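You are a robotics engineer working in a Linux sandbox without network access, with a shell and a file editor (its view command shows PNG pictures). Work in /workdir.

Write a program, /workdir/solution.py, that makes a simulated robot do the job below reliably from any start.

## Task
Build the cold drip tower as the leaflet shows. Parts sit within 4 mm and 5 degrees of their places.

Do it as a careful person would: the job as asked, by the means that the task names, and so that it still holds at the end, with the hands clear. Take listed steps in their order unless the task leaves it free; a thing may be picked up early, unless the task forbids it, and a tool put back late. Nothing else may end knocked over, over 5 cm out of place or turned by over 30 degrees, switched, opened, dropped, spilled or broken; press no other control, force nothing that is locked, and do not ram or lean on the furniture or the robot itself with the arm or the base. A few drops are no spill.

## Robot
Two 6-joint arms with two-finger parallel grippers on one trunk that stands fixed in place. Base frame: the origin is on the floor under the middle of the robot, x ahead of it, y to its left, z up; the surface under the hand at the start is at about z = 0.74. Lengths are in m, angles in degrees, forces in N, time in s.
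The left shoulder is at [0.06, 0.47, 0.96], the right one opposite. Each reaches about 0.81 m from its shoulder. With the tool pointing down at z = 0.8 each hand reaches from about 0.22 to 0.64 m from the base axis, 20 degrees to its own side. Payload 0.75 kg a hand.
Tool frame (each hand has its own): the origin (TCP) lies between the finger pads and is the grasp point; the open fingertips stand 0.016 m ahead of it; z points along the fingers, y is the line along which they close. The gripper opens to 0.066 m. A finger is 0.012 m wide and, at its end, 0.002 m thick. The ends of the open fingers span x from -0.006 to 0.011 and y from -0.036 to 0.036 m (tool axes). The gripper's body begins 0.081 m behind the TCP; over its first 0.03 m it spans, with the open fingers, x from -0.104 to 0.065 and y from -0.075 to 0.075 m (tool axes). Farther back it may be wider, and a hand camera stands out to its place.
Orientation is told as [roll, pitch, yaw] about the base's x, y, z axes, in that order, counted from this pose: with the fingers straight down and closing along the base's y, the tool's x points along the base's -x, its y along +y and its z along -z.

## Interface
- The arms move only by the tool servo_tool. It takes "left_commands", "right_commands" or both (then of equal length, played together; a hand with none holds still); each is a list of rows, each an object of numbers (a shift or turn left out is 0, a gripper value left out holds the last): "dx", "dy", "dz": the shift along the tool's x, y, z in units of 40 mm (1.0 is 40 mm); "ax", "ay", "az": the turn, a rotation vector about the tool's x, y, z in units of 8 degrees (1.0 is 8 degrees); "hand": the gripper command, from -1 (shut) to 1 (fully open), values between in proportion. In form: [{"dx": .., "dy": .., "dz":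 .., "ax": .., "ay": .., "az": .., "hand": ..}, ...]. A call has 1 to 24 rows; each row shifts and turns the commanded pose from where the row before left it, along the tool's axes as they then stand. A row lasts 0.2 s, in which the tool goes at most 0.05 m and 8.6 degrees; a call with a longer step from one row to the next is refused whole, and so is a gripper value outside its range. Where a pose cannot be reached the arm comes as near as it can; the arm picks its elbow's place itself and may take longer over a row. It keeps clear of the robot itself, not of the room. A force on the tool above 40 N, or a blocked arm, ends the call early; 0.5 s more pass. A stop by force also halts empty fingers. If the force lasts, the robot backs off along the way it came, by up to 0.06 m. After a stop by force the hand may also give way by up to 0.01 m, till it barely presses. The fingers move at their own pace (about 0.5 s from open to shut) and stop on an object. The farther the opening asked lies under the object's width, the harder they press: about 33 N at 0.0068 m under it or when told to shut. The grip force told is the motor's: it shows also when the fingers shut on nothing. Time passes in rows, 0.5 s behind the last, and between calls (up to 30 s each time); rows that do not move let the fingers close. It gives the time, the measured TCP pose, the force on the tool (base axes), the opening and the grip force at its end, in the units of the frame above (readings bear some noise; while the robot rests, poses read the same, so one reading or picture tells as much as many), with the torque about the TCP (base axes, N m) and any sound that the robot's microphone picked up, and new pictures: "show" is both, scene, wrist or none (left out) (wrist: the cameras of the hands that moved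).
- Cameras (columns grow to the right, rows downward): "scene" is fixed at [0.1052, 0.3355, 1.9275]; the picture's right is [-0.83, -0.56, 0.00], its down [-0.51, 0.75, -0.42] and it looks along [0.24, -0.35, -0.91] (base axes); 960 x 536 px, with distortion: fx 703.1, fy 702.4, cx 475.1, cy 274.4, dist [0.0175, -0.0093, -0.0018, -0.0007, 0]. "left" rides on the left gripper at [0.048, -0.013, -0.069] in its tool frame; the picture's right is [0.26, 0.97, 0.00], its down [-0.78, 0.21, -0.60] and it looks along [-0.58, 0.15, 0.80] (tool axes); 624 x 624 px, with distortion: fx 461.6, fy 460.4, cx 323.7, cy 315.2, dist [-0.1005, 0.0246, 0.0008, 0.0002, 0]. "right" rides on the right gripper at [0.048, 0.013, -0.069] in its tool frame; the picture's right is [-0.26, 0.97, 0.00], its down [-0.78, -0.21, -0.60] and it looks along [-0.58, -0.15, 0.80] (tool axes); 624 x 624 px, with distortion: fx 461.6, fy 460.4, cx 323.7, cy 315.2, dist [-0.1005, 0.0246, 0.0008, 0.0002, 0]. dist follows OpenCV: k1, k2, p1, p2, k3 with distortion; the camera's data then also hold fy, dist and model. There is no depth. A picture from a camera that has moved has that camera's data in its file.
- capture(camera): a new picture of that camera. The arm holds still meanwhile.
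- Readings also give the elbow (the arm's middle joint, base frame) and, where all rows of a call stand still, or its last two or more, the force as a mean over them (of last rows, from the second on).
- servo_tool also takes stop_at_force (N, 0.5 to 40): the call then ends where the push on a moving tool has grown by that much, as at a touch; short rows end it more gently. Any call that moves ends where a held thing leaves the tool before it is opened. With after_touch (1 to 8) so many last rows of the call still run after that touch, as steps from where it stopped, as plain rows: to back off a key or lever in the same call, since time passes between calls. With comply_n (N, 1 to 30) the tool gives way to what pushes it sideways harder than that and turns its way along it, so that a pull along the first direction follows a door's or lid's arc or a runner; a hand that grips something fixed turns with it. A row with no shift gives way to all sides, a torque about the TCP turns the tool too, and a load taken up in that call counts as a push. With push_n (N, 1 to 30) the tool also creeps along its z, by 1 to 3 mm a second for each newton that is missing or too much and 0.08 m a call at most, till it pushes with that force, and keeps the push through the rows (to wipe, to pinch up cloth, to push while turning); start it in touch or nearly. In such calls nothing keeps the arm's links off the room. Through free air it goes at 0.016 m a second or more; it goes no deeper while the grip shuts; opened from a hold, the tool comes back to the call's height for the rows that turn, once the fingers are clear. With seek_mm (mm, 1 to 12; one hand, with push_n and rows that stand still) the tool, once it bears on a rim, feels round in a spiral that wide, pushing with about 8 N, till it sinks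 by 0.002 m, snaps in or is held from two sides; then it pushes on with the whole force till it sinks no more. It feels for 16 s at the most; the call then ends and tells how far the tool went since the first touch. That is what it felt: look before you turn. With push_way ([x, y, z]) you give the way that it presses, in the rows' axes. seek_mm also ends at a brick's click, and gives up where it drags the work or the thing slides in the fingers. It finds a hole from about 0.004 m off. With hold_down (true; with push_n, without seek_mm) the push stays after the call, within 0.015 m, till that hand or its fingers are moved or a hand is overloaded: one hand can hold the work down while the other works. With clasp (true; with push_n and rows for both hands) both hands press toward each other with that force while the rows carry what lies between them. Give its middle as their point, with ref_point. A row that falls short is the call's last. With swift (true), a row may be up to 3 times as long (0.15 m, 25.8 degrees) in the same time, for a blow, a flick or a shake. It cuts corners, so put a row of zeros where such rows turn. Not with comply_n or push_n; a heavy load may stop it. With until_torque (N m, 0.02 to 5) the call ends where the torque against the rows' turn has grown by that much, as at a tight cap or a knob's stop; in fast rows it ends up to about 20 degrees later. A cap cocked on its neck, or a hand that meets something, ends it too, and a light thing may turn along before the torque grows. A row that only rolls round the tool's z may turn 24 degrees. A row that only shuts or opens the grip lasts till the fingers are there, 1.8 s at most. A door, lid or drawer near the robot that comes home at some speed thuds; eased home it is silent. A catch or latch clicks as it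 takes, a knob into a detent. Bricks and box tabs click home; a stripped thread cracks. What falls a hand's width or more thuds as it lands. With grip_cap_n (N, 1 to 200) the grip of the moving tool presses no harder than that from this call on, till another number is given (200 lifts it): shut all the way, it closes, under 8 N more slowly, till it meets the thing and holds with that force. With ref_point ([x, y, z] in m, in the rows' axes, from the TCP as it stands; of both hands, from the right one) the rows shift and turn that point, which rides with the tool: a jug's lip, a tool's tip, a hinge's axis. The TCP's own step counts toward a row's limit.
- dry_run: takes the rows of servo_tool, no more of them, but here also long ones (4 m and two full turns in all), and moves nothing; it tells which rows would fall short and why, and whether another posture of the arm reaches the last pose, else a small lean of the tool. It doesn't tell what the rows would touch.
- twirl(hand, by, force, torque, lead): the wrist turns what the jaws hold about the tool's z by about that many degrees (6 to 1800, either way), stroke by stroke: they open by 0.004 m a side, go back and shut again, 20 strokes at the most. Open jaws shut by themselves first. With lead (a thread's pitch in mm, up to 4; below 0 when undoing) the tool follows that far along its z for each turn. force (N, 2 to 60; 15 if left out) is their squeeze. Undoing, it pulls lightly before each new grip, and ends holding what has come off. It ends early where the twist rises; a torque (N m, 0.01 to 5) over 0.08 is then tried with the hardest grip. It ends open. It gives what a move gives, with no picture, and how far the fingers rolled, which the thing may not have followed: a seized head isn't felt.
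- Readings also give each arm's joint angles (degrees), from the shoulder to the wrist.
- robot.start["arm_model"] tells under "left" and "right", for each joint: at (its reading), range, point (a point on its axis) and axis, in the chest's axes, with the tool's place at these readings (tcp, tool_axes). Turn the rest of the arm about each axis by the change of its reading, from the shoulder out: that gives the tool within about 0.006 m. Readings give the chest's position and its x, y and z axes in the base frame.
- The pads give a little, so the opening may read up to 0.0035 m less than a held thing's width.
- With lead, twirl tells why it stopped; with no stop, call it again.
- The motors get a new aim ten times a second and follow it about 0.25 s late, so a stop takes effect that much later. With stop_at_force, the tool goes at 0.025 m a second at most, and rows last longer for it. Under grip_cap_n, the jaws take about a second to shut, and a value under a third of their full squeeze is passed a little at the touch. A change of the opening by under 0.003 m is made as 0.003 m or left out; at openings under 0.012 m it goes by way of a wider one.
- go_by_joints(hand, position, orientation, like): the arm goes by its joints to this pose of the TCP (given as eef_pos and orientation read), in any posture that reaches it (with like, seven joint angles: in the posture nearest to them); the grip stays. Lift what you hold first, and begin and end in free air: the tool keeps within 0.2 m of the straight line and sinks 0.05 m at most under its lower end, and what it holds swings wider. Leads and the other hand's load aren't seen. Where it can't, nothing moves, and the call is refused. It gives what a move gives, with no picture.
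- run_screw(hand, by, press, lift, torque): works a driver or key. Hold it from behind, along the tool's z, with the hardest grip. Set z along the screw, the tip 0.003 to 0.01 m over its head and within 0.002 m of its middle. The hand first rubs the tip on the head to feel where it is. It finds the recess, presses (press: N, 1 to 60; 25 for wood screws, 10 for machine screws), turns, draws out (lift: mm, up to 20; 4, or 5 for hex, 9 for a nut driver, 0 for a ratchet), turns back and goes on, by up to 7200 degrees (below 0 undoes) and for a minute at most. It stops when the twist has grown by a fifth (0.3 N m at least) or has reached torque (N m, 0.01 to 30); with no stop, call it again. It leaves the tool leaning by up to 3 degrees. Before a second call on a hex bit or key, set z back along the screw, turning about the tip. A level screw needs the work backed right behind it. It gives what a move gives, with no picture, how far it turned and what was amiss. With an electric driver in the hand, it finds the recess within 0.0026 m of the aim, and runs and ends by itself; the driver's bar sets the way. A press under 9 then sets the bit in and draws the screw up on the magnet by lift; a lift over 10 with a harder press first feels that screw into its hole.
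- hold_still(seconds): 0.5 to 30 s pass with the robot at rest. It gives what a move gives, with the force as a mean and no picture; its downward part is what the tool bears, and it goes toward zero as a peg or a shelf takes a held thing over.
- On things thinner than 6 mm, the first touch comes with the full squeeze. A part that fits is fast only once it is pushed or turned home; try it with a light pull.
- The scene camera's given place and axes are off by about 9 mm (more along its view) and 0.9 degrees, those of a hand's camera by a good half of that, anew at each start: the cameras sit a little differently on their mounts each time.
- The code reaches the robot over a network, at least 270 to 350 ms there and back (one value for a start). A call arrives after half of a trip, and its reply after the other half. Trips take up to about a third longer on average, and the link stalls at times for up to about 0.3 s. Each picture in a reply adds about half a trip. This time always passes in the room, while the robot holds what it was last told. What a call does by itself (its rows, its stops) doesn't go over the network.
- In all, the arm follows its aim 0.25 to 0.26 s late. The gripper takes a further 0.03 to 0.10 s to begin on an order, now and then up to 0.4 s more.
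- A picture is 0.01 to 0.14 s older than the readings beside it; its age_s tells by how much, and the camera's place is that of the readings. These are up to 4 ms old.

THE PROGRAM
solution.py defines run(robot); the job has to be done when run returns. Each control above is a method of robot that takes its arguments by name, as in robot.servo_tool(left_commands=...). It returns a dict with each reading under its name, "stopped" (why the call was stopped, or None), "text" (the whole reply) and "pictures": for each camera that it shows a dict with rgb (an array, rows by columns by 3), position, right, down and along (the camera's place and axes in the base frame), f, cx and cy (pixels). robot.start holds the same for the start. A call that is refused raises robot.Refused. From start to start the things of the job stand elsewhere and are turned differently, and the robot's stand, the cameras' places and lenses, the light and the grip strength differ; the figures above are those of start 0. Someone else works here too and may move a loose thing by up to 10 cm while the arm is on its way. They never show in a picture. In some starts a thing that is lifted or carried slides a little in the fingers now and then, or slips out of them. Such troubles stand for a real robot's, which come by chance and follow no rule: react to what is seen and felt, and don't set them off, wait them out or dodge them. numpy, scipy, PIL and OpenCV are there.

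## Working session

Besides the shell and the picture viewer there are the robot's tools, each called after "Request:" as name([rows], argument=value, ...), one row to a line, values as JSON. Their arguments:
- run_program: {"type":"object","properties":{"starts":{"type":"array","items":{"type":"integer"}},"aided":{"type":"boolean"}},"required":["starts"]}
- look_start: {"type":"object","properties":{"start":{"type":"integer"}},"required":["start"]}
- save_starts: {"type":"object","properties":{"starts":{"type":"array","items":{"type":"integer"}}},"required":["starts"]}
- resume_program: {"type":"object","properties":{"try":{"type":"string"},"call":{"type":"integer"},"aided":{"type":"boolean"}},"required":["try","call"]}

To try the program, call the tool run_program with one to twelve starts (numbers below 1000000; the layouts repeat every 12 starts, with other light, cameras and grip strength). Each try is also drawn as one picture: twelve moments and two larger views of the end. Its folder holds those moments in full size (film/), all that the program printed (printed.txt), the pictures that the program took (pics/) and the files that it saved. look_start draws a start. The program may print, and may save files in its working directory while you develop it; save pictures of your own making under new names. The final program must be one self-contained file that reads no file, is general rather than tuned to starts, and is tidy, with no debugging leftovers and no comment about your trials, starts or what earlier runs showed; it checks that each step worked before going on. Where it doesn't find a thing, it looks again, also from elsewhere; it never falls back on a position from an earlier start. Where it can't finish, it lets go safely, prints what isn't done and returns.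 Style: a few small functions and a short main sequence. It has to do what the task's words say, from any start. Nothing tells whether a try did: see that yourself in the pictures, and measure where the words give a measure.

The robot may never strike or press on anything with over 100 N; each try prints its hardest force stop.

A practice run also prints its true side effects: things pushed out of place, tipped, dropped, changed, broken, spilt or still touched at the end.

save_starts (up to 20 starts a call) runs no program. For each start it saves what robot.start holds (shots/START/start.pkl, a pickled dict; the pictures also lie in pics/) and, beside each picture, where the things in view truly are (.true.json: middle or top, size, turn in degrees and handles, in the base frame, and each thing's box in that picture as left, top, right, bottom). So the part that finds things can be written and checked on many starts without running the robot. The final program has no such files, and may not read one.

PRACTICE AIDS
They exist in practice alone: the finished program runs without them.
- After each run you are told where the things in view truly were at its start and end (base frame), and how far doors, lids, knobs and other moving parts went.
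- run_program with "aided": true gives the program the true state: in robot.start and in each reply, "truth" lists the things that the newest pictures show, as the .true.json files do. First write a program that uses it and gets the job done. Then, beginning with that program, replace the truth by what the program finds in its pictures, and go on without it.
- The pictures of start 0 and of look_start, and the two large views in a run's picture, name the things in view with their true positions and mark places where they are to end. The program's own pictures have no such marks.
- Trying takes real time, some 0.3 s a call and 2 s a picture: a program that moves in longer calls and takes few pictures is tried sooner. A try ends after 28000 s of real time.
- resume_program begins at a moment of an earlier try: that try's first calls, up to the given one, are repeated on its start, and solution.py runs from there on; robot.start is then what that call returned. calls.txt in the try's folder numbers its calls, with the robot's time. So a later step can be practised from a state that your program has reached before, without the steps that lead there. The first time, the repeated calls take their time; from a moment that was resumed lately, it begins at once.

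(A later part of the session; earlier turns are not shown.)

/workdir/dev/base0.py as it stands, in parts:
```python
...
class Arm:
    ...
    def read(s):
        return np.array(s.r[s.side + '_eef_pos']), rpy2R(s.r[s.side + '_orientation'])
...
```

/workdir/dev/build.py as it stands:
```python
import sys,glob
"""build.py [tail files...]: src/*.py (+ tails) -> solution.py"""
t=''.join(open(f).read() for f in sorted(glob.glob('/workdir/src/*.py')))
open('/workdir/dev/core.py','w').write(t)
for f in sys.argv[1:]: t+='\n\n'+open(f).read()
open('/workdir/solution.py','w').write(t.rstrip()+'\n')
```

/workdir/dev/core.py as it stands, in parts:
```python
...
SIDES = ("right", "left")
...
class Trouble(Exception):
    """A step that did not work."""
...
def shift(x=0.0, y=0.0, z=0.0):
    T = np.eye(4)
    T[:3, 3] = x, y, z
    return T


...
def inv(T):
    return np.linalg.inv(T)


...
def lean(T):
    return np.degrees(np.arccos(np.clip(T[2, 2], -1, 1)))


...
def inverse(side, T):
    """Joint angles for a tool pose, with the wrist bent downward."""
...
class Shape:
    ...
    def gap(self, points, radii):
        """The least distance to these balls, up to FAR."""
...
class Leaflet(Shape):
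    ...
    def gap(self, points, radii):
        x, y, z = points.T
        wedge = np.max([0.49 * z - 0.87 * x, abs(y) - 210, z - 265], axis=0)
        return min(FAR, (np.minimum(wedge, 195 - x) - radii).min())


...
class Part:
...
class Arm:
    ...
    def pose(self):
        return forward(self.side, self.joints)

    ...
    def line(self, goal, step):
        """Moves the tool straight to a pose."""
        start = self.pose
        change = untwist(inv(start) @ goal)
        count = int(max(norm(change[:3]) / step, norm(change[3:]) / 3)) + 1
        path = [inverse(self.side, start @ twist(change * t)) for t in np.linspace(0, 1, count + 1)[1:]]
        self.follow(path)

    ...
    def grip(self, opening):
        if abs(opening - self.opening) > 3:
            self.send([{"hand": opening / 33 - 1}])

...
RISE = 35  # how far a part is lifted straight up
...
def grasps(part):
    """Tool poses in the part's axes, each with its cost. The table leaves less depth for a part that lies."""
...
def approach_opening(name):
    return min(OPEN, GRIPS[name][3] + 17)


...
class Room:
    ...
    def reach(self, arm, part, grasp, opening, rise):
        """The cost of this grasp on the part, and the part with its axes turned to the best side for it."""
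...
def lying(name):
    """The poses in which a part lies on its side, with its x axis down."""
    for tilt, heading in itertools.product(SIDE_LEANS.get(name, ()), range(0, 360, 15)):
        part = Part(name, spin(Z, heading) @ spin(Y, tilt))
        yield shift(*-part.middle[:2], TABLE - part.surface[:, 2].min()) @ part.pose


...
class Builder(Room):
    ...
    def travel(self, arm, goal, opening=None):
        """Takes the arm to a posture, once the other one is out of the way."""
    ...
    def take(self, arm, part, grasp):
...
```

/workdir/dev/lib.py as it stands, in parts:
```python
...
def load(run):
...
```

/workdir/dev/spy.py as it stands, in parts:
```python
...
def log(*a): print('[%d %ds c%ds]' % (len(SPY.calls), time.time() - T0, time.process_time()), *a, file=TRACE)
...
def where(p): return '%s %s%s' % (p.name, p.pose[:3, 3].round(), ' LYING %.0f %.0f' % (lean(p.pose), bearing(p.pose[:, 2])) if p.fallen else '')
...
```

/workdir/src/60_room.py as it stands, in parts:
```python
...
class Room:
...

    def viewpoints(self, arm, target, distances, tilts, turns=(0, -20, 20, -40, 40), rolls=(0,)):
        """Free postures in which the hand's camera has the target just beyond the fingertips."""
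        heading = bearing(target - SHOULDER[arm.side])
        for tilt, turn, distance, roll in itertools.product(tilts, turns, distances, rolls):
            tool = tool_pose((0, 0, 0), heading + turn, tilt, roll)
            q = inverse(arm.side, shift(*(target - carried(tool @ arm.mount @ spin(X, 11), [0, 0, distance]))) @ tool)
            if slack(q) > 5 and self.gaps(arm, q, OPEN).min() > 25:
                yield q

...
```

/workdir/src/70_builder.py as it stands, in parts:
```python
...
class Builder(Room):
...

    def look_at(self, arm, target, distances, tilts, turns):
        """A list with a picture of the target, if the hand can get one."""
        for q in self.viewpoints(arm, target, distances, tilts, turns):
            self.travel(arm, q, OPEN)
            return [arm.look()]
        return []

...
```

Request:
run_program(starts=[21,22,23,24,25,26,27,28,29], aided=true)

```text
start 21: the program ran to its end; ended at 237 s after 89 calls; force stops 0; side effects: none; picture: runs/014_start21/film.png
truly, at the start (base frame, m): tower base middle [0.5, -0.008, 0.758], turned -94.0 degrees; walnut pillar middle [0.574, 0.306, 0.815], turned 91.0 degrees; walnut pillar middle [0.575, 0.25, 0.815], turned 91.0 degrees; walnut pillar middle [0.577, 0.194, 0.815], turned 91.0 degrees; walnut pillar middle [0.63, 0.307, 0.815], turned 91.0 degrees; walnut pillar middle [0.631, 0.251, 0.815], turned 91.0 degrees; walnut pillar middle [0.633, 0.195, 0.815], turned 91.0 degrees; walnut shelf middle [0.368, 0.176, 0.746], turned -99.0 degrees; walnut shelf middle [0.422, 0.369, 0.746], turned 31.0 degrees; glass carafe middle [0.323, -0.142, 0.782], turned -11.0 degrees; grounds chamber middle [0.312, -0.039, 0.778], turned 5.0 degrees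; white filter middle [0.654, -0.279, 0.774], turned 33.0 degrees; water flask middle [0.461, -0.186, 0.785], turned 46.0 degrees; flask lid middle [0.419, -0.345, 0.755], turned 16.0 degrees
truly, at the end (base frame, m): tower base middle [0.5, -0.008, 0.758], turned -94.0 degrees; walnut pillar middle [0.574, 0.306, 0.815], turned 91.0 degrees; walnut pillar middle [0.575, 0.25, 0.815], turned 91.0 degrees; walnut pillar middle [0.577, 0.194, 0.815], turned 91.0 degrees; walnut pillar middle [0.63, 0.307, 0.815], turned 91.0 degrees; walnut pillar middle [0.631, 0.251, 0.815], turned 91.0 degrees; walnut pillar middle [0.633, 0.195, 0.815], turned 91.0 degrees; walnut shelf middle [0.368, 0.176, 0.746], turned -99.0 degrees; walnut shelf middle [0.422, 0.369, 0.746], turned 31.0 degrees; glass carafe middle [0.323, -0.142, 0.782], turned -11.0 degrees; grounds chamber middle [0.312, -0.039, 0.778], turned 5.0 degrees; white filter middle [0.654, -0.279, 0.774], turned 33.0 degrees; water flask middle [0.461, -0.186, 0.785], turned 46.0 degrees; flask lid middle [0.419, -0.345, 0.755], turned 16.0 degrees
Setback: the pictures of the base disagree.
~~~~~~~^^^^^^^^^^^^^^^^^^
  File "solution.py", line 1026, in survey
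    self.find_loose(views, rests)
    ~~~~~~~~~~~~~~~^^^^^^^^^^^^^^
  File "solution.py", line 1290, in g
    r = f(*a, **k)
  File "solution.py", line 1061, in find_loose
    close = self.look_at(arm, part.middle, (280, 340, 420), (0, -12, 10, 20, 30))
TypeError: Builder.look_at() missing 1 required positional argument: 'turns'

start 22: the program ran to its end; ended at 126 s after 49 calls; force stops 0; side effects: none; picture: runs/014_start22/film.png
truly, at the start (base frame, m): tower base middle [0.473, 0.031, 0.758], turned -96.0 degrees; walnut pillar middle [0.493, 0.399, 0.815], turned 90.0 degrees; walnut pillar middle [0.494, 0.343, 0.815], turned 90.0 degrees; walnut pillar middle [0.494, 0.287, 0.815], turned 90.0 degrees; walnut pillar middle [0.549, 0.4, 0.815], turned 90.0 degrees; walnut pillar middle [0.55, 0.344, 0.815], turned 90.0 degrees; walnut pillar middle [0.55, 0.288, 0.815], turned 90.0 degrees; walnut shelf middle [0.373, 0.223, 0.746], turned -85.0 degrees; walnut shelf middle [0.337, 0.398, 0.746], turned -162.0 degrees; glass carafe middle [0.303, -0.18, 0.782], turned 91.0 degrees; grounds chamber middle [0.409, -0.289, 0.778], turned 155.0 degrees; white filter middle [0.315, -0.3, 0.774], turned -174.0 degrees; water flask middle [0.437, -0.165, 0.785], turned 5.0 degrees; flask lid middle [0.299, -0.01, 0.755], turned 124.0 degrees; peg board middle [0.522, 0.344, 0.751], turned -90.0 degrees
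truly, at the end (base frame, m): tower base middle [0.473, 0.031, 0.758], turned -96.0 degrees; walnut pillar middle [0.493, 0.399, 0.815], turned 90.0 degrees; walnut pillar middle [0.494, 0.343, 0.815], turned 90.0 degrees; walnut pillar middle [0.494, 0.287, 0.815], turned 90.0 degrees; walnut pillar middle [0.549, 0.4, 0.815], turned 90.0 degrees; walnut pillar middle [0.55, 0.344, 0.815], turned 90.0 degrees; walnut pillar middle [0.55, 0.288, 0.815], turned 90.0 degrees; walnut shelf middle [0.373, 0.223, 0.746], turned -85.0 degrees; walnut shelf middle [0.337, 0.398, 0.746], turned -162.0 degrees; glass carafe middle [0.303, -0.18, 0.782], turned 91.0 degrees; grounds chamber middle [0.409, -0.289, 0.778], turned 155.0 degrees; white filter middle [0.315, -0.3, 0.774], turned -174.0 degrees; water flask middle [0.437, -0.165, 0.785], turned 5.0 degrees; flask lid middle [0.299, -0.01, 0.755], turned 124.0 degrees; tower leaflet middle [0.709, 0.06, 0.873], turned -93.0 degrees; peg board middle [0.522, 0.344, 0.751], turned -90.0 degrees
~~~~~~~^^^^^^^^^^^^^^^^^^
  File "solution.py", line 1026, in survey
    self.find_loose(views, rests)
    ~~~~~~~~~~~~~~~^^^^^^^^^^^^^^
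  File "solution.py", line 1290, in g
    r = f(*a, **k)
  File "solution.py", line 1061, in find_loose
    close = self.look_at(arm, part.middle, (280, 340, 420), (0, -12, 10, 20, 30))
TypeError: Builder.look_at() missing 1 required positional argument: 'turns'

start 23: the program ran to its end; ended at 110 s after 45 calls; force stops 0; side effects: none; picture: runs/014_start23/film.png
truly, at the start (base frame, m): tower base middle [0.449, -0.112, 0.758], turned -92.0 degrees; walnut pillar middle [0.498, 0.192, 0.815], turned 93.0 degrees; walnut pillar middle [0.501, 0.136, 0.815], turned 93.0 degrees; walnut pillar middle [0.503, 0.08, 0.815], turned 93.0 degrees; walnut pillar middle [0.554, 0.195, 0.815], turned 93.0 degrees; walnut pillar middle [0.557, 0.139, 0.815], turned 93.0 degrees; walnut pillar middle [0.559, 0.083, 0.815], turned 93.0 degrees; walnut shelf middle [0.354, 0.072, 0.746], turned -90.0 degrees; walnut shelf middle [0.362, 0.256, 0.746], turned -121.0 degrees; glass carafe middle [0.3, -0.286, 0.782], turned -150.0 degrees; grounds chamber middle [0.286, -0.388, 0.778], turned 82.0 degrees; white filter middle [0.467, -0.475, 0.774], turned 106.0 degrees; water flask middle [0.522, -0.317, 0.785], turned -64.0 degrees; flask lid middle [0.711, -0.426, 0.755], turned 132.0 degrees; peg board middle [0.529, 0.138, 0.751], turned -87.0 degrees; tower leaflet middle [0.704, -0.114, 0.873], turned -92.0 degrees
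truly, at the end (base frame, m): tower base middle [0.449, -0.112, 0.758], turned -92.0 degrees; walnut pillar middle [0.498, 0.192, 0.815], turned 93.0 degrees; walnut pillar middle [0.501, 0.136, 0.815], turned 93.0 degrees; walnut pillar middle [0.503, 0.08, 0.815], turned 93.0 degrees; walnut pillar middle [0.554, 0.195, 0.815], turned 93.0 degrees; walnut pillar middle [0.557, 0.139, 0.815], turned 93.0 degrees; walnut pillar middle [0.559, 0.083, 0.815], turned 93.0 degrees; walnut shelf middle [0.354, 0.072, 0.746], turned -90.0 degrees; walnut shelf middle [0.362, 0.256, 0.746], turned -121.0 degrees; glass carafe middle [0.3, -0.286, 0.782], turned -150.0 degrees; grounds chamber middle [0.286, -0.388, 0.778], turned 82.0 degrees; white filter middle [0.467, -0.475, 0.774], turned 106.0 degrees; water flask middle [0.522, -0.317, 0.785], turned -64.0 degrees; flask lid middle [0.711, -0.426, 0.755], turned 132.0 degrees; tower leaflet middle [0.704, -0.114, 0.873], turned -92.0 degrees; peg board middle [0.529, 0.138, 0.751], turned -87.0 degrees
truly, parts that move: door lever turns from 0 (shut) to 40 (open) degrees: -0 at the start, -0 to -0 on the way, -0 at the end
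~~~~~~~^^^^^^^^^^^^^^^^^^
  File "solution.py", line 1026, in survey
    self.find_loose(views, rests)
    ~~~~~~~~~~~~~~~^^^^^^^^^^^^^^
  File "solution.py", line 1290, in g
    r = f(*a, **k)
  File "solution.py", line 1061, in find_loose
    close = self.look_at(arm, part.middle, (280, 340, 420), (0, -12, 10, 20, 30))
TypeError: Builder.look_at() missing 1 required positional argument: 'turns'

start 24: the program ran to its end; ended at 221 s after 86 calls; force stops 0; side effects: none; picture: runs/014_start24/film.png
truly, at the start (base frame, m): tower base middle [0.539, -0.124, 0.758], turned -87.0 degrees; walnut pillar middle [0.529, 0.209, 0.815], turned 90.0 degrees; walnut pillar middle [0.529, 0.153, 0.815], turned 90.0 degrees; walnut pillar middle [0.529, 0.097, 0.815], turned 90.0 degrees; walnut pillar middle [0.585, 0.209, 0.815], turned 90.0 degrees; walnut pillar middle [0.585, 0.153, 0.815], turned 90.0 degrees; walnut pillar middle [0.585, 0.097, 0.815], turned 90.0 degrees; walnut shelf middle [0.423, 0.058, 0.746], turned -90.0 degrees; walnut shelf middle [0.417, 0.22, 0.746], turned -96.0 degrees; glass carafe middle [0.359, -0.215, 0.782], turned 69.0 degrees; grounds chamber middle [0.678, -0.412, 0.778], turned -134.0 degrees; white filter middle [0.456, -0.286, 0.774], turned -9.0 degrees; water flask middle [0.575, -0.275, 0.785], turned 90.0 degrees; flask lid middle [0.505, -0.438, 0.755], turned -12.0 degrees; tower leaflet middle [0.741, -0.08, 0.873], turned -90.0 degrees
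truly, at the end (base frame, m): tower base middle [0.539, -0.124, 0.758], turned -87.0 degrees; walnut pillar middle [0.529, 0.209, 0.815], turned 90.0 degrees; walnut pillar middle [0.529, 0.153, 0.815], turned 90.0 degrees; walnut pillar middle [0.529, 0.097, 0.815], turned 90.0 degrees; walnut pillar middle [0.585, 0.209, 0.815], turned 90.0 degrees; walnut pillar middle [0.585, 0.153, 0.815], turned 90.0 degrees; walnut pillar middle [0.585, 0.097, 0.815], turned 90.0 degrees; walnut shelf middle [0.423, 0.058, 0.746], turned -90.0 degrees; walnut shelf middle [0.417, 0.22, 0.746], turned -96.0 degrees; glass carafe middle [0.359, -0.215, 0.782], turned 69.0 degrees; grounds chamber middle [0.678, -0.412, 0.778], turned -134.0 degrees; white filter middle [0.456, -0.286, 0.774], turned -9.0 degrees; water flask middle [0.575, -0.275, 0.785], turned 90.0 degrees; flask lid middle [0.505, -0.438, 0.755], turned -12.0 degrees; tower leaflet middle [0.741, -0.08, 0.873], turned -90.0 degrees
Setback: the pictures of the base disagree.
~~~~~~~^^^^^^^^^^^^^^^^^^
  File "solution.py", line 1026, in survey
    self.find_loose(views, rests)
    ~~~~~~~~~~~~~~~^^^^^^^^^^^^^^
  File "solution.py", line 1290, in g
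    r = f(*a, **k)
  File "solution.py", line 1061, in find_loose
    close = self.look_at(arm, part.middle, (280, 340, 420), (0, -12, 10, 20, 30))
TypeError: Builder.look_at() missing 1 required positional argument: 'turns'

start 25: the program ran to its end; ended at 117 s after 45 calls; force stops 0; side effects: none; picture: runs/014_start25/film.png
truly, at the start (base frame, m): tower base middle [0.405, -0.064, 0.758], turned -94.0 degrees; walnut pillar middle [0.391, 0.287, 0.815], turned 86.0 degrees; walnut pillar middle [0.387, 0.231, 0.815], turned 86.0 degrees; walnut pillar middle [0.383, 0.175, 0.815], turned 86.0 degrees; walnut pillar middle [0.447, 0.282, 0.815], turned 86.0 degrees; walnut pillar middle [0.443, 0.227, 0.815], turned 86.0 degrees; walnut pillar middle [0.438, 0.171, 0.815], turned 86.0 degrees; walnut shelf middle [0.27, 0.119, 0.746], turned -91.0 degrees; walnut shelf middle [0.248, 0.294, 0.746], turned -30.0 degrees; glass carafe middle [0.225, -0.265, 0.782], turned -79.0 degrees; grounds chamber middle [0.21, -0.038, 0.778], turned 33.0 degrees; white filter middle [0.339, -0.369, 0.774], turned 124.0 degrees; water flask middle [0.431, -0.244, 0.785], turned 28.0 degrees; flask lid middle [0.518, -0.402, 0.755], turned -158.0 degrees; roast sign middle [0.395, -0.665, 0.813], turned 0.0 degrees; sign holder middle [0.395, -0.665, 0.751], turned 0.0 degrees
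truly, at the end (base frame, m): tower base middle [0.405, -0.064, 0.758], turned -94.0 degrees; walnut pillar middle [0.391, 0.287, 0.815], turned 86.0 degrees; walnut pillar middle [0.387, 0.231, 0.815], turned 86.0 degrees; walnut pillar middle [0.383, 0.175, 0.815], turned 86.0 degrees; walnut pillar middle [0.447, 0.282, 0.815], turned 86.0 degrees; walnut pillar middle [0.443, 0.227, 0.815], turned 86.0 degrees; walnut pillar middle [0.438, 0.171, 0.815], turned 86.0 degrees; walnut shelf middle [0.27, 0.119, 0.746], turned -91.0 degrees; walnut shelf middle [0.248, 0.294, 0.746], turned -30.0 degrees; glass carafe middle [0.225, -0.265, 0.782], turned -79.0 degrees; grounds chamber middle [0.21, -0.038, 0.778], turned 33.0 degrees; white filter middle [0.339, -0.369, 0.774], turned 124.0 degrees; water flask middle [0.431, -0.244, 0.785], turned 28.0 degrees; tower leaflet middle [0.622, -0.072, 0.873], turned -93.0 degrees; door lever middle [0.664, 0.661, 1.021], turned to -0.0 degrees (shut 0.0, open 40.0); peg board middle [0.415, 0.229, 0.751], turned -94.0 degrees
truly, parts that move: door lever turns from 0 (shut) to 40 (open) degrees: -0 at the start, -0 to -0 on the way, -0 at the end; light switch rocker turns from -7 (shut) to 7 (open) degrees: 7 at the start, 7 to 7 on the way, 7 at the end
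~~~~~~~^^^^^^^^^^^^^^^^^^
  File "solution.py", line 1026, in survey
    self.find_loose(views, rests)
    ~~~~~~~~~~~~~~~^^^^^^^^^^^^^^
  File "solution.py", line 1290, in g
    r = f(*a, **k)
  File "solution.py", line 1061, in find_loose
    close = self.look_at(arm, part.middle, (280, 340, 420), (0, -12, 10, 20, 30))
TypeError: Builder.look_at() missing 1 required positional argument: 'turns'

start 26: the program ran to its end; ended at 106 s after 45 calls; force stops 0; side effects: none; picture: runs/014_start26/film.png
truly, at the start (base frame, m): tower base middle [0.47, -0.183, 0.758], turned -72.0 degrees; walnut pillar middle [0.517, 0.155, 0.815], turned 88.0 degrees; walnut pillar middle [0.516, 0.099, 0.815], turned 88.0 degrees; walnut pillar middle [0.514, 0.043, 0.815], turned 88.0 degrees; walnut pillar middle [0.573, 0.154, 0.815], turned 88.0 degrees; walnut pillar middle [0.572, 0.098, 0.815], turned 88.0 degrees; walnut pillar middle [0.57, 0.042, 0.815], turned 88.0 degrees; walnut shelf middle [0.388, 0.023, 0.746], turned -81.0 degrees; walnut shelf middle [0.363, 0.204, 0.746], turned -72.0 degrees; glass carafe middle [0.296, -0.221, 0.782], turned 101.0 degrees; grounds chamber middle [0.315, -0.126, 0.778], turned 98.0 degrees; white filter middle [0.445, -0.524, 0.774], turned -59.0 degrees; water flask middle [0.383, -0.368, 0.785], turned -175.0 degrees; flask lid middle [0.511, -0.409, 0.755], turned -83.0 degrees; tower leaflet middle [0.715, -0.206, 0.873], turned -90.0 degrees; door lever middle [0.764, 0.561, 1.021], turned to -0.0 degrees (shut 0.0, open 40.0)
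truly, at the end (base frame, m): tower base middle [0.47, -0.183, 0.758], turned -72.0 degrees; walnut pillar middle [0.517, 0.155, 0.815], turned 88.0 degrees; walnut pillar middle [0.516, 0.099, 0.815], turned 88.0 degrees; walnut pillar middle [0.514, 0.043, 0.815], turned 88.0 degrees; walnut pillar middle [0.573, 0.154, 0.815], turned 88.0 degrees; walnut pillar middle [0.572, 0.098, 0.815], turned 88.0 degrees; walnut pillar middle [0.57, 0.042, 0.815], turned 88.0 degrees; walnut shelf middle [0.388, 0.023, 0.746], turned -81.0 degrees; walnut shelf middle [0.363, 0.204, 0.746], turned -72.0 degrees; glass carafe middle [0.296, -0.221, 0.782], turned 101.0 degrees; grounds chamber middle [0.315, -0.126, 0.778], turned 98.0 degrees; white filter middle [0.445, -0.524, 0.774], turned -59.0 degrees; water flask middle [0.383, -0.368, 0.785], turned -175.0 degrees; flask lid middle [0.511, -0.409, 0.755], turned -83.0 degrees; peg board middle [0.544, 0.098, 0.751], turned -92.0 degrees; door lever middle [0.764, 0.561, 1.021], turned to -0.0 degrees (shut 0.0, open 40.0)
truly, parts that move: door lever turns from 0 (shut) to 40 (open) degrees: -0 at the start, -0 to -0 on the way, -0 at the end
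~~~~~~~^^^^^^^^^^^^^^^^^^
  File "solution.py", line 1026, in survey
    self.find_loose(views, rests)
    ~~~~~~~~~~~~~~~^^^^^^^^^^^^^^
  File "solution.py", line 1290, in g
    r = f(*a, **k)
  File "solution.py", line 1061, in find_loose
    close = self.look_at(arm, part.middle, (280, 340, 420), (0, -12, 10, 20, 30))
TypeError: Builder.look_at() missing 1 required positional argument: 'turns'

start 27: the program ran to its end; ended at 129 s after 48 calls; force stops 0; side effects: none; picture: runs/014_start27/film.png
truly, at the start (base frame, m): tower base middle [0.484, 0.028, 0.758], turned -72.0 degrees; walnut pillar middle [0.528, 0.307, 0.815], turned 87.0 degrees; walnut pillar middle [0.525, 0.251, 0.815], turned 87.0 degrees; walnut pillar middle [0.522, 0.195, 0.815], turned 87.0 degrees; walnut pillar middle [0.584, 0.304, 0.815], turned 87.0 degrees; walnut pillar middle [0.581, 0.249, 0.815], turned 87.0 degrees; walnut pillar middle [0.578, 0.193, 0.815], turned 87.0 degrees; walnut shelf middle [0.347, 0.235, 0.746], turned -103.0 degrees; walnut shelf middle [0.335, 0.422, 0.746], turned -70.0 degrees; glass carafe middle [0.319, -0.096, 0.782], turned 3.0 degrees; grounds chamber middle [0.304, -0.286, 0.778], turned -31.0 degrees; white filter middle [0.3, 0.048, 0.774], turned -41.0 degrees; water flask middle [0.565, -0.305, 0.785], turned -178.0 degrees; flask lid middle [0.464, -0.246, 0.755], turned -54.0 degrees; door lever middle [0.764, 0.761, 1.021], turned to -0.0 degrees (shut 0.0, open 40.0)
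truly, at the end (base frame, m): tower base middle [0.484, 0.028, 0.758], turned -72.0 degrees; walnut pillar middle [0.528, 0.307, 0.815], turned 87.0 degrees; walnut pillar middle [0.525, 0.251, 0.815], turned 87.0 degrees; walnut pillar middle [0.522, 0.195, 0.815], turned 87.0 degrees; walnut pillar middle [0.584, 0.304, 0.815], turned 87.0 degrees; walnut pillar middle [0.581, 0.249, 0.815], turned 87.0 degrees; walnut pillar middle [0.578, 0.193, 0.815], turned 87.0 degrees; walnut shelf middle [0.347, 0.235, 0.746], turned -103.0 degrees; walnut shelf middle [0.335, 0.422, 0.746], turned -70.0 degrees; glass carafe middle [0.319, -0.096, 0.782], turned 3.0 degrees; grounds chamber middle [0.304, -0.286, 0.778], turned -31.0 degrees; white filter middle [0.3, 0.048, 0.774], turned -41.0 degrees; water flask middle [0.565, -0.305, 0.785], turned -178.0 degrees; flask lid middle [0.464, -0.246, 0.755], turned -54.0 degrees; tower leaflet middle [0.719, 0.045, 0.873], turned -90.0 degrees; peg board middle [0.553, 0.25, 0.751], turned -93.0 degrees
truly, parts that move: door lever turns from 0 (shut) to 40 (open) degrees: -0 at the start, -0 to -0 on the way, -0 at the end
~~~~~~~^^^^^^^^^^^^^^^^^^
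  File "solution.py", line 1026, in survey
    self.find_loose(views, rests)
    ~~~~~~~~~~~~~~~^^^^^^^^^^^^^^
  File "solution.py", line 1290, in g
    r = f(*a, **k)
  File "solution.py", line 1061, in find_loose
    close = self.look_at(arm, part.middle, (280, 340, 420), (0, -12, 10, 20, 30))
TypeError: Builder.look_at() missing 1 required positional argument: 'turns'

start 28: the program ran to its end; ended at 111 s after 46 calls; force stops 0; side effects: none; picture: runs/014_start28/film.png
truly, at the start (base frame, m): tower base middle [0.524, -0.029, 0.758], turned -85.0 degrees; walnut pillar middle [0.564, 0.349, 0.815], turned 95.0 degrees; walnut pillar middle [0.569, 0.293, 0.815], turned 95.0 degrees; walnut pillar middle [0.573, 0.238, 0.815], turned 95.0 degrees; walnut pillar middle [0.62, 0.354, 0.815], turned 95.0 degrees; walnut pillar middle [0.625, 0.298, 0.815], turned 95.0 degrees; walnut pillar middle [0.629, 0.242, 0.815], turned 95.0 degrees; walnut shelf middle [0.362, 0.154, 0.746], turned -93.0 degrees; walnut shelf middle [0.427, 0.329, 0.746], turned 18.0 degrees; glass carafe middle [0.403, -0.183, 0.782], turned -94.0 degrees; grounds chamber middle [0.308, -0.2, 0.778], turned 169.0 degrees; white filter middle [0.529, -0.373, 0.774], turned 70.0 degrees; water flask middle [0.533, -0.203, 0.785], turned -166.0 degrees; flask lid middle [0.646, -0.328, 0.755], turned -140.0 degrees; tower leaflet middle [0.771, 0.002, 0.873], turned -91.0 degrees
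truly, at the end (base frame, m): tower base middle [0.524, -0.029, 0.758], turned -85.0 degrees; walnut pillar middle [0.564, 0.349, 0.815], turned 95.0 degrees; walnut pillar middle [0.569, 0.293, 0.815], turned 95.0 degrees; walnut pillar middle [0.573, 0.238, 0.815], turned 95.0 degrees; walnut pillar middle [0.62, 0.354, 0.815], turned 95.0 degrees; walnut pillar middle [0.625, 0.298, 0.815], turned 95.0 degrees; walnut pillar middle [0.629, 0.242, 0.815], turned 95.0 degrees; walnut shelf middle [0.362, 0.154, 0.746], turned -93.0 degrees; walnut shelf middle [0.427, 0.329, 0.746], turned 18.0 degrees; glass carafe middle [0.403, -0.183, 0.782], turned -94.0 degrees; grounds chamber middle [0.308, -0.2, 0.778], turned 169.0 degrees; white filter middle [0.529, -0.373, 0.774], turned 70.0 degrees; water flask middle [0.533, -0.203, 0.785], turned -166.0 degrees; flask lid middle [0.646, -0.328, 0.755], turned -140.0 degrees; tower leaflet middle [0.771, 0.002, 0.873], turned -91.0 degrees
~~~~~~~^^^^^^^^^^^^^^^^^^
  File "solution.py", line 1026, in survey
    self.find_loose(views, rests)
    ~~~~~~~~~~~~~~~^^^^^^^^^^^^^^
  File "solution.py", line 1290, in g
    r = f(*a, **k)
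  File "solution.py", line 1061, in find_loose
    close = self.look_at(arm, part.middle, (280, 340, 420), (0, -12, 10, 20, 30))
TypeError: Builder.look_at() missing 1 required positional argument: 'turns'

start 29: the program ran to its end; ended at 108 s after 44 calls; force stops 0; side effects: none; picture: runs/014_start29/film.png
truly, at the start (base frame, m): tower base middle [0.488, -0.114, 0.758], turned -91.0 degrees; walnut pillar middle [0.496, 0.218, 0.815], turned 95.0 degrees; walnut pillar middle [0.5, 0.162, 0.815], turned 95.0 degrees; walnut pillar middle [0.505, 0.106, 0.815], turned 95.0 degrees; walnut pillar middle [0.551, 0.223, 0.815], turned 95.0 degrees; walnut pillar middle [0.556, 0.167, 0.815], turned 95.0 degrees; walnut pillar middle [0.561, 0.111, 0.815], turned 95.0 degrees; walnut shelf middle [0.356, 0.065, 0.746], turned -90.0 degrees; walnut shelf middle [0.359, 0.241, 0.746], turned -167.0 degrees; glass carafe middle [0.323, -0.294, 0.782], turned 83.0 degrees; grounds chamber middle [0.358, -0.425, 0.778], turned 75.0 degrees; white filter middle [0.617, -0.396, 0.774], turned 136.0 degrees; water flask middle [0.445, -0.274, 0.785], turned 19.0 degrees; flask lid middle [0.504, -0.388, 0.755], turned -120.0 degrees; door lever middle [0.764, 0.611, 1.021], turned to -0.0 degrees (shut 0.0, open 40.0); tower leaflet middle [0.71, -0.057, 0.873], turned -86.0 degrees
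truly, at the end (base frame, m): tower base middle [0.488, -0.114, 0.758], turned -91.0 degrees; walnut pillar middle [0.496, 0.218, 0.815], turned 95.0 degrees; walnut pillar middle [0.5, 0.162, 0.815], turned 95.0 degrees; walnut pillar middle [0.505, 0.106, 0.815], turned 95.0 degrees; walnut pillar middle [0.551, 0.223, 0.815], turned 95.0 degrees; walnut pillar middle [0.556, 0.167, 0.815], turned 95.0 degrees; walnut pillar middle [0.561, 0.111, 0.815], turned 95.0 degrees; walnut shelf middle [0.356, 0.065, 0.746], turned -90.0 degrees; walnut shelf middle [0.359, 0.241, 0.746], turned -167.0 degrees; glass carafe middle [0.323, -0.294, 0.782], turned 83.0 degrees; grounds chamber middle [0.358, -0.425, 0.778], turned 75.0 degrees; white filter middle [0.617, -0.396, 0.774], turned 136.0 degrees; water flask middle [0.445, -0.274, 0.785], turned 19.0 degrees; flask lid middle [0.504, -0.388, 0.755], turned -120.0 degrees; tower leaflet middle [0.71, -0.057, 0.873], turned -86.0 degrees; door lever middle [0.764, 0.611, 1.021], turned to -0.0 degrees (shut 0.0, open 40.0)
truly, parts that move: door lever turns from 0 (shut) to 40 (open) degrees: -0 at the start, -0 to -0 on the way, -0 at the end
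~~~~~~~^^^^^^^^^^^^^^^^^^
  File "solution.py", line 1026, in survey
    self.find_loose(views, rests)
    ~~~~~~~~~~~~~~~^^^^^^^^^^^^^^
  File "solution.py", line 1290, in g
    r = f(*a, **k)
  File "solution.py", line 1061, in find_loose
    close = self.look_at(arm, part.middle, (280, 340, 420), (0, -12, 10, 20, 30))
TypeError: Builder.look_at() missing 1 required positional argument: 'turns'
```

```bash
cd /workdir && python3 - <<'E'
p='src/70_builder.py'; t=open(p).read()
t=t.replace("def look_at(self, arm, target, distances, tilts, turns):","def look_at(self, arm, target, distances, tilts, turns=(0, -25, 25)):")
open(p,'w').write(t)
p='src/60_room.py'; t=open(p).read()
t=t.replace("turns=(0, -20, 20, -40, 40), rolls=(0,)","turns=(0, -20, 20, -40, 40), rolls=(0,)")
open(p,'w').write(t)
E
python3 dev/build.py dev/spy.py; grep -h "CAL" runs/014_start2[14]/trace.txt runs/014_start2[35]/trace.txt | cut -c1-330; which pyflakes pylint mypy
```

```text
[44 185s c28s] CAL [5.6 2.4 1.7 1.7 0.9 1.2 1.  1.  7.  4.5 3.4 4.5 6.8] [(array([-0.5, -0.3,  0.6,  0. ,  0.3,  3.2]), array([ 49.5,   8.7, -76. ])), (array([ 0.4, -0.5,  0.4, -1.3, -0.5,  5.3]), array([ 50.8, -15.1, -79.6]))]
[89 370s c53s] CAL [2.  1.5 2.3 1.3 0.7 0.9 0.4 2.4 1.7 2.7 3.6 1.9] [(array([-0.5, -0.1,  0. ,  0.2,  1. ,  3.2]), array([ 50. ,   8.9, -76.3])), (array([ 0.3, -0.3,  0.3, -1.3, -0.5,  5.2]), array([ 50.8, -15.3, -79.7]))]
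[43 169s c26s] CAL [ 3.3  2.6  2.1  1.2  1.6  1.6  1.7  0.9  3.9  4.4 16.6  5.9  2. ] [(array([ 2. ,  1.7, -1.1, -4.7, -1.1,  3. ]), array([ 49.8,   6.5, -70.2])), (array([ 0.9, -0.6,  0.3, -1.5, -0. ,  2.1]), array([ 44.9,  -9.5, -70.9]))]
[86 373s c54s] CAL [2.5 1.8 2.4 2.1 1.4 0.8 1.1 1.8 1.4 1.  3.  1.  1.9 2.4] [(array([ 1.9,  0.6, -0.5, -4.7, -1.4,  3.2]), array([ 50.3,   6.7, -70.5])), (array([ 0.8, -0.1, -0.1, -1.5,  0.1,  2.2]), array([ 44.8,  -9.5, -70.8]))]
[45 154s c26s] CAL [20.6  2.2  1.   2.8  1.8  1.8  0.8  2.   1.9  1.4  1.2  1.5  1.9] [(array([ 0.6, -0.2,  0.2, -1.1, -0.9,  1.8]), array([ 51.5,  20. , -76.8])), (array([ 0.8, -0.3,  0.1, -1.5,  0.7,  1.9]), array([ 45.6,  -8.1, -71.5]))]
[45 185s c25s] CAL [2.8 2.3 1.3 3.6 2.  1.7 2.5 2.5 1.9 2.3 2.1 2.2] [(array([-0.8, -0.4,  0.1,  0.7,  1.7,  2.9]), array([ 51.7,  14.8, -71.7])), (array([ 0.1, -0.3,  0.3, -0.9, -1. ,  1. ]), array([ 41.7,  -5.4, -55.4]))]which: no pyflakes in (/usr/local/sbin:/usr/local/bin:/usr/sbin:/usr/bin:/sbin:/bin)
which: no pylint in (/usr/local/sbin:/usr/local/bin:/usr/sbin:/usr/bin:/sbin:/bin)
which: no mypy in (/usr/local/sbin:/usr/local/bin:/usr/sbin:/usr/bin:/sbin:/bin)
```

```bash
cd /workdir && cat > dev/inject.py <<'E'
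LAY = [("carafe", 90), ("chamber", 90), ("filter", 105.6), ("flask", 90), ("pillar", 90)]
_survey = Builder.survey
def survey(self, views):
    _survey(self, views)
    if not LAY: return
    laid = []
    while LAY:
        name, tl = LAY.pop(0)
        parts = [p for p in self.loose if p.name == name]
        best = (np.inf,)
        rest = [T for T in lying(name) if abs(lean(T) - tl) < 1]
        spots = self.spots("flask", SIDES[name == "pillar":][:1])[:3]
        for grasp, c in list(grasps(Part(name, rest[0])))[3:6]:
            for arm in self.arms:
                a = min(((*self.reach(arm, p, grasp, approach_opening(name), RISE), p) for p in parts), key=first)
                if a[0] == np.inf: continue
                for spot in spots:
                    for T in rest[::2]:
                        g = Part(name, shift(*spot.pose[:2, 3]) @ T)
                        if min(o.gap(g.surface) for o in self.parts()) < 25: continue
                        b = self.reach(arm, g, grasp, approach_opening(name), 50)[0] + self.dice.uniform(0, 25)
                        if a[0] + b + c < best[0]: best = (a[0] + b + c, arm, grasp, a, g)
        if best[0] == np.inf: log('INJECT cannot', name); continue
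        _, arm, grasp, a, g = best
        a[2].pose = a[1].pose
        log('INJECT', where(g))
        self.take(arm, a[2], grasp)
        tool = g.pose @ inv(arm.load.pose)
        self.travel(arm, inverse(arm.side, shift(z=50) @ tool))
        arm.line(shift(z=4) @ tool, 4)
        arm.load = None
        arm.grip(approach_opening(name))
        arm.line(shift(z=80) @ tool, 6)
        self.loose.append(g); laid.append(g)
    self.loose = [p for p in self.loose if p not in laid]
    raise Trouble("injected")
Builder.survey = survey
E
python3 dev/build.py dev/inject.py dev/spy.py
```

```text
(no output)
```

Request:
run_program(starts=[22,28], aided=true)

```text
start 22: the program ran to its end; ended at 2039 s after 838 calls; force stops 0; side effects: none; picture: runs/015_start22/film.png
truly, at the start (base frame, m): tower base middle [0.473, 0.031, 0.758], turned -96.0 degrees; walnut pillar middle [0.493, 0.399, 0.815], turned 90.0 degrees; walnut pillar middle [0.494, 0.343, 0.815], turned 90.0 degrees; walnut pillar middle [0.494, 0.287, 0.815], turned 90.0 degrees; walnut pillar middle [0.549, 0.4, 0.815], turned 90.0 degrees; walnut pillar middle [0.55, 0.344, 0.815], turned 90.0 degrees; walnut pillar middle [0.55, 0.288, 0.815], turned 90.0 degrees; walnut shelf middle [0.373, 0.223, 0.746], turned -85.0 degrees; walnut shelf middle [0.337, 0.398, 0.746], turned -162.0 degrees; glass carafe middle [0.303, -0.18, 0.782], turned 91.0 degrees; grounds chamber middle [0.409, -0.289, 0.778], turned 155.0 degrees; white filter middle [0.315, -0.3, 0.774], turned -174.0 degrees; water flask middle [0.437, -0.165, 0.785], turned 5.0 degrees; flask lid middle [0.299, -0.01, 0.755], turned 124.0 degrees; peg board middle [0.522, 0.344, 0.751], turned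 -90.0 degrees
truly, at the end (base frame, m): tower base middle [0.473, 0.031, 0.758], turned -96.0 degrees; walnut pillar middle [0.436, -0.02, 0.937], turned 54.0 degrees; walnut pillar middle [0.537, 0.024, 0.937], turned 40.0 degrees; walnut pillar middle [0.537, 0.024, 0.825], turned 39.0 degrees; walnut pillar middle [0.447, 0.09, 0.937], turned 68.0 degrees; walnut pillar middle [0.435, -0.02, 0.825], turned 54.0 degrees; walnut pillar middle [0.447, 0.09, 0.825], turned 83.0 degrees; walnut shelf middle [0.489, 0.029, 0.868], turned -96.0 degrees; walnut shelf middle [0.467, 0.046, 0.98], turned 24.0 degrees; glass carafe middle [0.473, 0.031, 0.804], turned -109.0 degrees; grounds chamber middle [0.473, 0.031, 0.9], turned 77.0 degrees; white filter middle [0.473, 0.032, 0.914], turned 121.0 degrees; water flask middle [0.278, -0.146, 0.783], turned 138.0 degrees; flask lid middle [0.299, -0.01, 0.755], turned 124.0 degrees; roast sign middle [0.495, -0.565, 0.813], turned 0.0 degrees; black-labelled bean jar middle [0.415, -0.645, 0.775], turned -90.0 degrees
truly, parts that move: light switch rocker turns from -7 (shut) to 7 (open) degrees: 7 at the start, 7 to 7 on the way, 7 at the end
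Setback: injected.
Setback: not to be seen: pillar.
Setback: not to be seen: pillar.
Setback: no pillar is to be seen.
Setback: the flask is not where it was.
Setback: the flask is not where it was.
Setback: the flask is not where it was.
Setback: the flask is not where it was.
Setback: no flask is to be seen.
Setback: the flask is not where it was.
Setback: the flask is not where it was.
Not built in: flask, lid

start 28: the program ran to its end; ended at 1860 s after 787 calls; force stops 0; side effects: none; picture: runs/015_start28/film.png
truly, at the start (base frame, m): tower base middle [0.524, -0.029, 0.758], turned -85.0 degrees; walnut pillar middle [0.564, 0.349, 0.815], turned 95.0 degrees; walnut pillar middle [0.569, 0.293, 0.815], turned 95.0 degrees; walnut pillar middle [0.573, 0.238, 0.815], turned 95.0 degrees; walnut pillar middle [0.62, 0.354, 0.815], turned 95.0 degrees; walnut pillar middle [0.625, 0.298, 0.815], turned 95.0 degrees; walnut pillar middle [0.629, 0.242, 0.815], turned 95.0 degrees; walnut shelf middle [0.362, 0.154, 0.746], turned -93.0 degrees; walnut shelf middle [0.427, 0.329, 0.746], turned 18.0 degrees; glass carafe middle [0.403, -0.183, 0.782], turned -94.0 degrees; grounds chamber middle [0.308, -0.2, 0.778], turned 169.0 degrees; white filter middle [0.529, -0.373, 0.774], turned 70.0 degrees; water flask middle [0.533, -0.203, 0.785], turned -166.0 degrees; flask lid middle [0.646, -0.328, 0.755], turned -140.0 degrees; tower leaflet middle [0.771, 0.002, 0.873], turned -91.0 degrees
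truly, at the end (base frame, m): tower base middle [0.525, -0.029, 0.758], turned -85.0 degrees; walnut pillar middle [0.488, 0.023, 0.825], turned 85.0 degrees; walnut pillar middle [0.488, 0.024, 0.937], turned 70.0 degrees; walnut pillar middle [0.589, -0.023, 0.825], turned 10.0 degrees; walnut pillar middle [0.498, -0.087, 0.825], turned 85.0 degrees; walnut pillar middle [0.497, -0.087, 0.937], turned 25.0 degrees; walnut pillar middle [0.589, -0.023, 0.937], turned 26.0 degrees; walnut shelf middle [0.541, -0.027, 0.98], turned -85.0 degrees; walnut shelf middle [0.515, -0.015, 0.868], turned 36.0 degrees; glass carafe middle [0.525, -0.029, 0.804], turned -90.0 degrees; grounds chamber middle [0.524, -0.029, 0.9], turned 97.0 degrees; white filter middle [0.525, -0.029, 0.914], turned 76.0 degrees; water flask middle [0.422, -0.092, 0.783], turned -27.0 degrees; flask lid middle [0.646, -0.328, 0.755], turned -140.0 degrees; roast sign middle [0.545, -0.615, 0.813], turned 0.0 degrees; black-labelled bean jar middle [0.465, -0.695, 0.775], turned -90.0 degrees
truly, parts that move: light switch rocker turns from -7 (shut) to 7 (open) degrees: 7 at the start, 7 to 7 on the way, 7 at the end
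Setback: injected.
Setback: not to be seen: flask.
Setback: not to be seen: flask.
Setback: no flask is to be seen.
Setback: not to be seen: flask.
Setback: not to be seen: flask.
Setback: no flask is to be seen.
Setback: no flask is to be seen.
Setback: no flask is to be seen.
Setback: no flask is to be seen.
Not built in: flask, lid
```

```bash
cd /workdir; for r in 22 28; do echo == $r; grep -E "INJECT|TROUBLE|close look|LYING|NOT SIT|lowered False|!!|END" runs/015_start$r/trace.txt | sed -E 's/(FOUND [a-z]+ missing \[[^]]*\]).*/\1/' | cut -c1-170 | awk '{k=$4 $5; if (k=="closelook") {n++; if (n>28) next}; print}' | head -75; done
```

```text
== 22
[51 227s c105s]   close look filter [ 315. -300.  740.] 0.55 1
[51 228s c106s] INJECT carafe [ 334. -119.  777.] LYING 90 60
[73 268s c109s] INJECT chamber [ 574. -191.  769.] LYING 90 -120
[96 315s c112s] INJECT cannot filter
[96 316s c112s] INJECT flask [ 315. -159.  783.] LYING 90 -90
[114 359s c117s] INJECT pillar [468. 187. 750.] LYING 90 -150
[135 396s c120s] TROUBLE injected
[168 1308s c943s]   close look carafe [ 325. -111.  777.] LYING 90 53 0.64 1
[170 1310s c943s]   close look flask [ 307. -135.  759.] LYING 50 -158 0.53 1
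[170 1310s c943s] FOUND lying missing ['pillar']
[170 1310s c943s] TROUBLE not to be seen: pillar
[200 1370s c963s] FOUND standing missing ['pillar', 'flask']
[205 1865s c1428s]   close look flask [ 308. -135.  759.] LYING 50 -159 0.52 1
[205 1865s c1428s] FOUND lying missing ['pillar']
[205 1865s c1428s] TROUBLE not to be seen: pillar
[238 1943s c1449s]   close look flask [163. 255. 740.] 0.05 1
[242 1951s c1449s]   close look flask [ 162. -252.  740.] 0.02 1
[242 1951s c1449s] FOUND standing missing ['pillar', 'flask']
[244 2490s c1969s]   close look flask [ 307. -135.  759.] LYING 50 -159 0.55 1
[244 2490s c1969s] FOUND lying missing ['pillar']
[244 2490s c1969s] PLAN right tilt 78 carafe [ 325. -111.  777.] LYING 90 53 hd 53 -> carafe [474.  33. 762.] hd 84 final
[390 2708s c1997s] PLAN right tilt 46 chamber [ 572. -193.  769.] LYING 90 -120 hd -120 -> chamber [473.  33. 862.] hd 53 final
[420 2753s c1999s]   lowered False [ 1.5 -0.6 10.3 -0.2 -0.2  0.1] F [0.7, 2.5, 3.0]
[458 2820s c2007s]   NOT SITTING 3 [ 3.   0.4  2.3  0.1 -0.9 -0.2]
[533 2950s c2022s] TROUBLE no pillar is to be seen
[563 3684s c2676s]   close look flask [ 308. -135.  759.] LYING 50 -158 0.51 1
[563 3684s c2676s] FOUND lying missing []
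[563 3684s c2676s] PLAN left tilt 62 pillar [470. 188. 750.] LYING 90 -150 hd -150 -> pillar [449.  93. 874.] hd -112 final
[620 3799s c2686s] PLAN right tilt 54 flask [ 308. -135.  759.] LYING 50 -158 hd -158 -> flask [474.  33. 974.] hd 54 final
[625 3813s c2687s] TROUBLE the flask is not where it was
[658 4458s c3237s]   close look flask [ 308. -135.  759.] LYING 50 -159 0.51 1
[658 4458s c3237s] FOUND lying missing []
[658 4458s c3237s] PLAN right tilt 46 flask [ 308. -135.  759.] LYING 50 -159 hd -159 -> flask [474.  33. 974.] hd 54 final
[661 4465s c3238s] TROUBLE the flask is not where it was
[693 4536s c3252s]   close look flask [ 162. -252.  740.] 0.04 1
[695 4995s c3685s]   close look flask [ 308. -135.  759.] LYING 50 -159 0.55 1
[695 4995s c3685s] FOUND lying missing []
[695 4995s c3686s] PLAN right tilt 54 flask [ 308. -135.  759.] LYING 50 -159 hd -159 -> flask [474.  33. 974.] hd 54 final
[698 5002s c3686s] TROUBLE the flask is not where it was
[726 5050s c3688s] FOUND lying missing []
[726 5051s c3689s] PLAN right tilt 46 flask [ 308. -135.  759.] LYING 50 -159 hd -159 -> flask [474.  33. 974.] hd 54 final
[732 5063s c3689s] TROUBLE the flask is not where it was
[764 5658s c4208s]   close look flask [ 310. -136.  759.] LYING 50 -169 0.23 1
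[764 5658s c4208s] TROUBLE no flask is to be seen
[794 6237s c4721s]   close look flask [ 308. -135.  759.] LYING 50 -159 0.53 1
[794 6237s c4721s] FOUND lying missing []
[794 6237s c4722s] PLAN right tilt 54 flask [ 308. -135.  759.] LYING 50 -159 hd -159 -> flask [474.  33. 974.] hd 54 final
[797 6246s c4722s] TROUBLE the flask is not where it was
[825 6306s c4724s] FOUND lying missing []
[825 6307s c4724s] PLAN right tilt 46 flask [ 308. -135.  759.] LYING 50 -159 hd -159 -> flask [474.  33. 974.] hd 54 final
[833 6324s c4726s] TROUBLE the flask is not where it was
[838 6337s c4726s] END
== 28
[48 223s c102s]   close look chamber [ 303. -201.  740.] 0.65 1
[50 226s c102s]   close look filter [ 526. -373.  740.] 0.55 1
[50 227s c104s] INJECT carafe [298. -36. 777.] LYING 90 -30
[66 260s c107s] INJECT chamber [ 432. -264.  769.] LYING 90 -120
[85 298s c110s] INJECT cannot filter
[85 299s c111s] INJECT flask [ 373. -132.  783.] LYING 90 -90
[106 342s c115s] INJECT cannot pillar
[106 342s c115s] TROUBLE injected
[136 413s c134s]   close look carafe [167.  74. 740.] 0.02 1
[140 1039s c725s]   close look chamber [ 433. -264.  769.] LYING 90 -120 0.58 1
[144 1045s c725s]   close look carafe [332.  79. 777.] LYING 90 -19 0.53 1
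[144 1045s c725s] FOUND lying missing ['flask']
[144 1045s c725s] TROUBLE not to be seen: flask
[172 1095s c738s] FOUND standing missing ['flask']
[172 1519s c1154s] FOUND lying missing ['flask']
[172 1519s c1154s] TROUBLE not to be seen: flask
[206 1597s c1164s]   close look flask [160. 253. 740.] 0.01 1
[206 1597s c1164s] FOUND standing missing ['flask']
[210 1974s c1517s]   close look flask [ 190. -229.  759.] LYING 50 -134 0.00 1
[210 1974s c1517s] FOUND lying missing ['flask']
[210 1974s c1517s] PLAN left tilt 78 carafe [332.  79. 777.] LYING 90 -19 hd -19 -> carafe [520. -28. 762.] hd -70 final
[239 2018s c1520s]   NOT SITTING 3 [ 3.   0.2  3.7 -0.2 -0.5  0.1]
[246 2028s c1521s]   lowered False [ 1.5  0.7  4.7  0.2 -0.5  0.2] F [-7.8, 6.6, 5.2]
[252 2037s c1522s]   lowered False [ 3.9  1.1  9.1  0.3 -1.   0.1] F [-7.0, 5.8, 7.6]
[260 2048s c1522s]   lowered False [ 2.5  0.2  6.2  0.  -0.7  0.1] F [-7.0, 6.4, 6.6]
[270 2059s c1523s]   lowered False [ 3.5  0.8 10.1  0.2 -0.9 -0.1] F [-8.1, 6.6, 6.9]
[274 2066s c1524s]   lowered False [ 4.   0.   9.6 -0.1 -1.  -0.2] F [-7.3, 6.0, 8.3]
[281 2076s c1524s]   lowered False [ 2.6 -0.6  6.9  0.  -0.8  0. ] F [-7.7, 5.0, 6.4]
[286 2084s c1525s]   lowered False [ 4.3 -0.6 10.  -0.1 -1.1 -0.1] F [-7.4, 6.7, 8.5]
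[292 2092s c1525s]   lowered False [ 2.5  1.   6.5  0.3 -0.7  0. ] F [-9.9, 10.4, 9.1]
[300 2102s c1526s]   lowered False [ 1.7  1.2  6.5  0.6 -0.5 -0.1] F [-7.2, 6.1, 6.9]
[436 2311s c1559s] PLAN right tilt 54 chamber [ 433. -264.  769.] LYING 90 -120 hd -120 -> chamber [519. -27. 862.] hd 65 final
[615 2606s c1599s] TROUBLE no flask is to be seen
[643 3053s c2008s] TROUBLE not to be seen: flask
[671 3585s c2453s]   close look flask [ 700. -166.  759.] LYING 50 98 0.32 1
[671 3585s c2453s] TROUBLE not to be seen: flask
[699 3649s c2467s]   close look flask [160. 253. 740.] 0.02 1
[703 3657s c2468s]   close look flask [ 163. -253.  740.] 0.01 1
[703 4113s c2905s] TROUBLE no flask is to be seen
[729 4697s c3416s] TROUBLE no flask is to be seen
[757 5223s c3864s]   close look flask [ 701. -167.  759.] LYING 50 98 0.29 1
[757 5223s c3864s] TROUBLE no flask is to be seen
[785 5282s c3874s]   close look flask [163. 254. 740.] 0.01 1
[785 5792s c4374s] TROUBLE no flask is to be seen
[787 5809s c4374s] END
```

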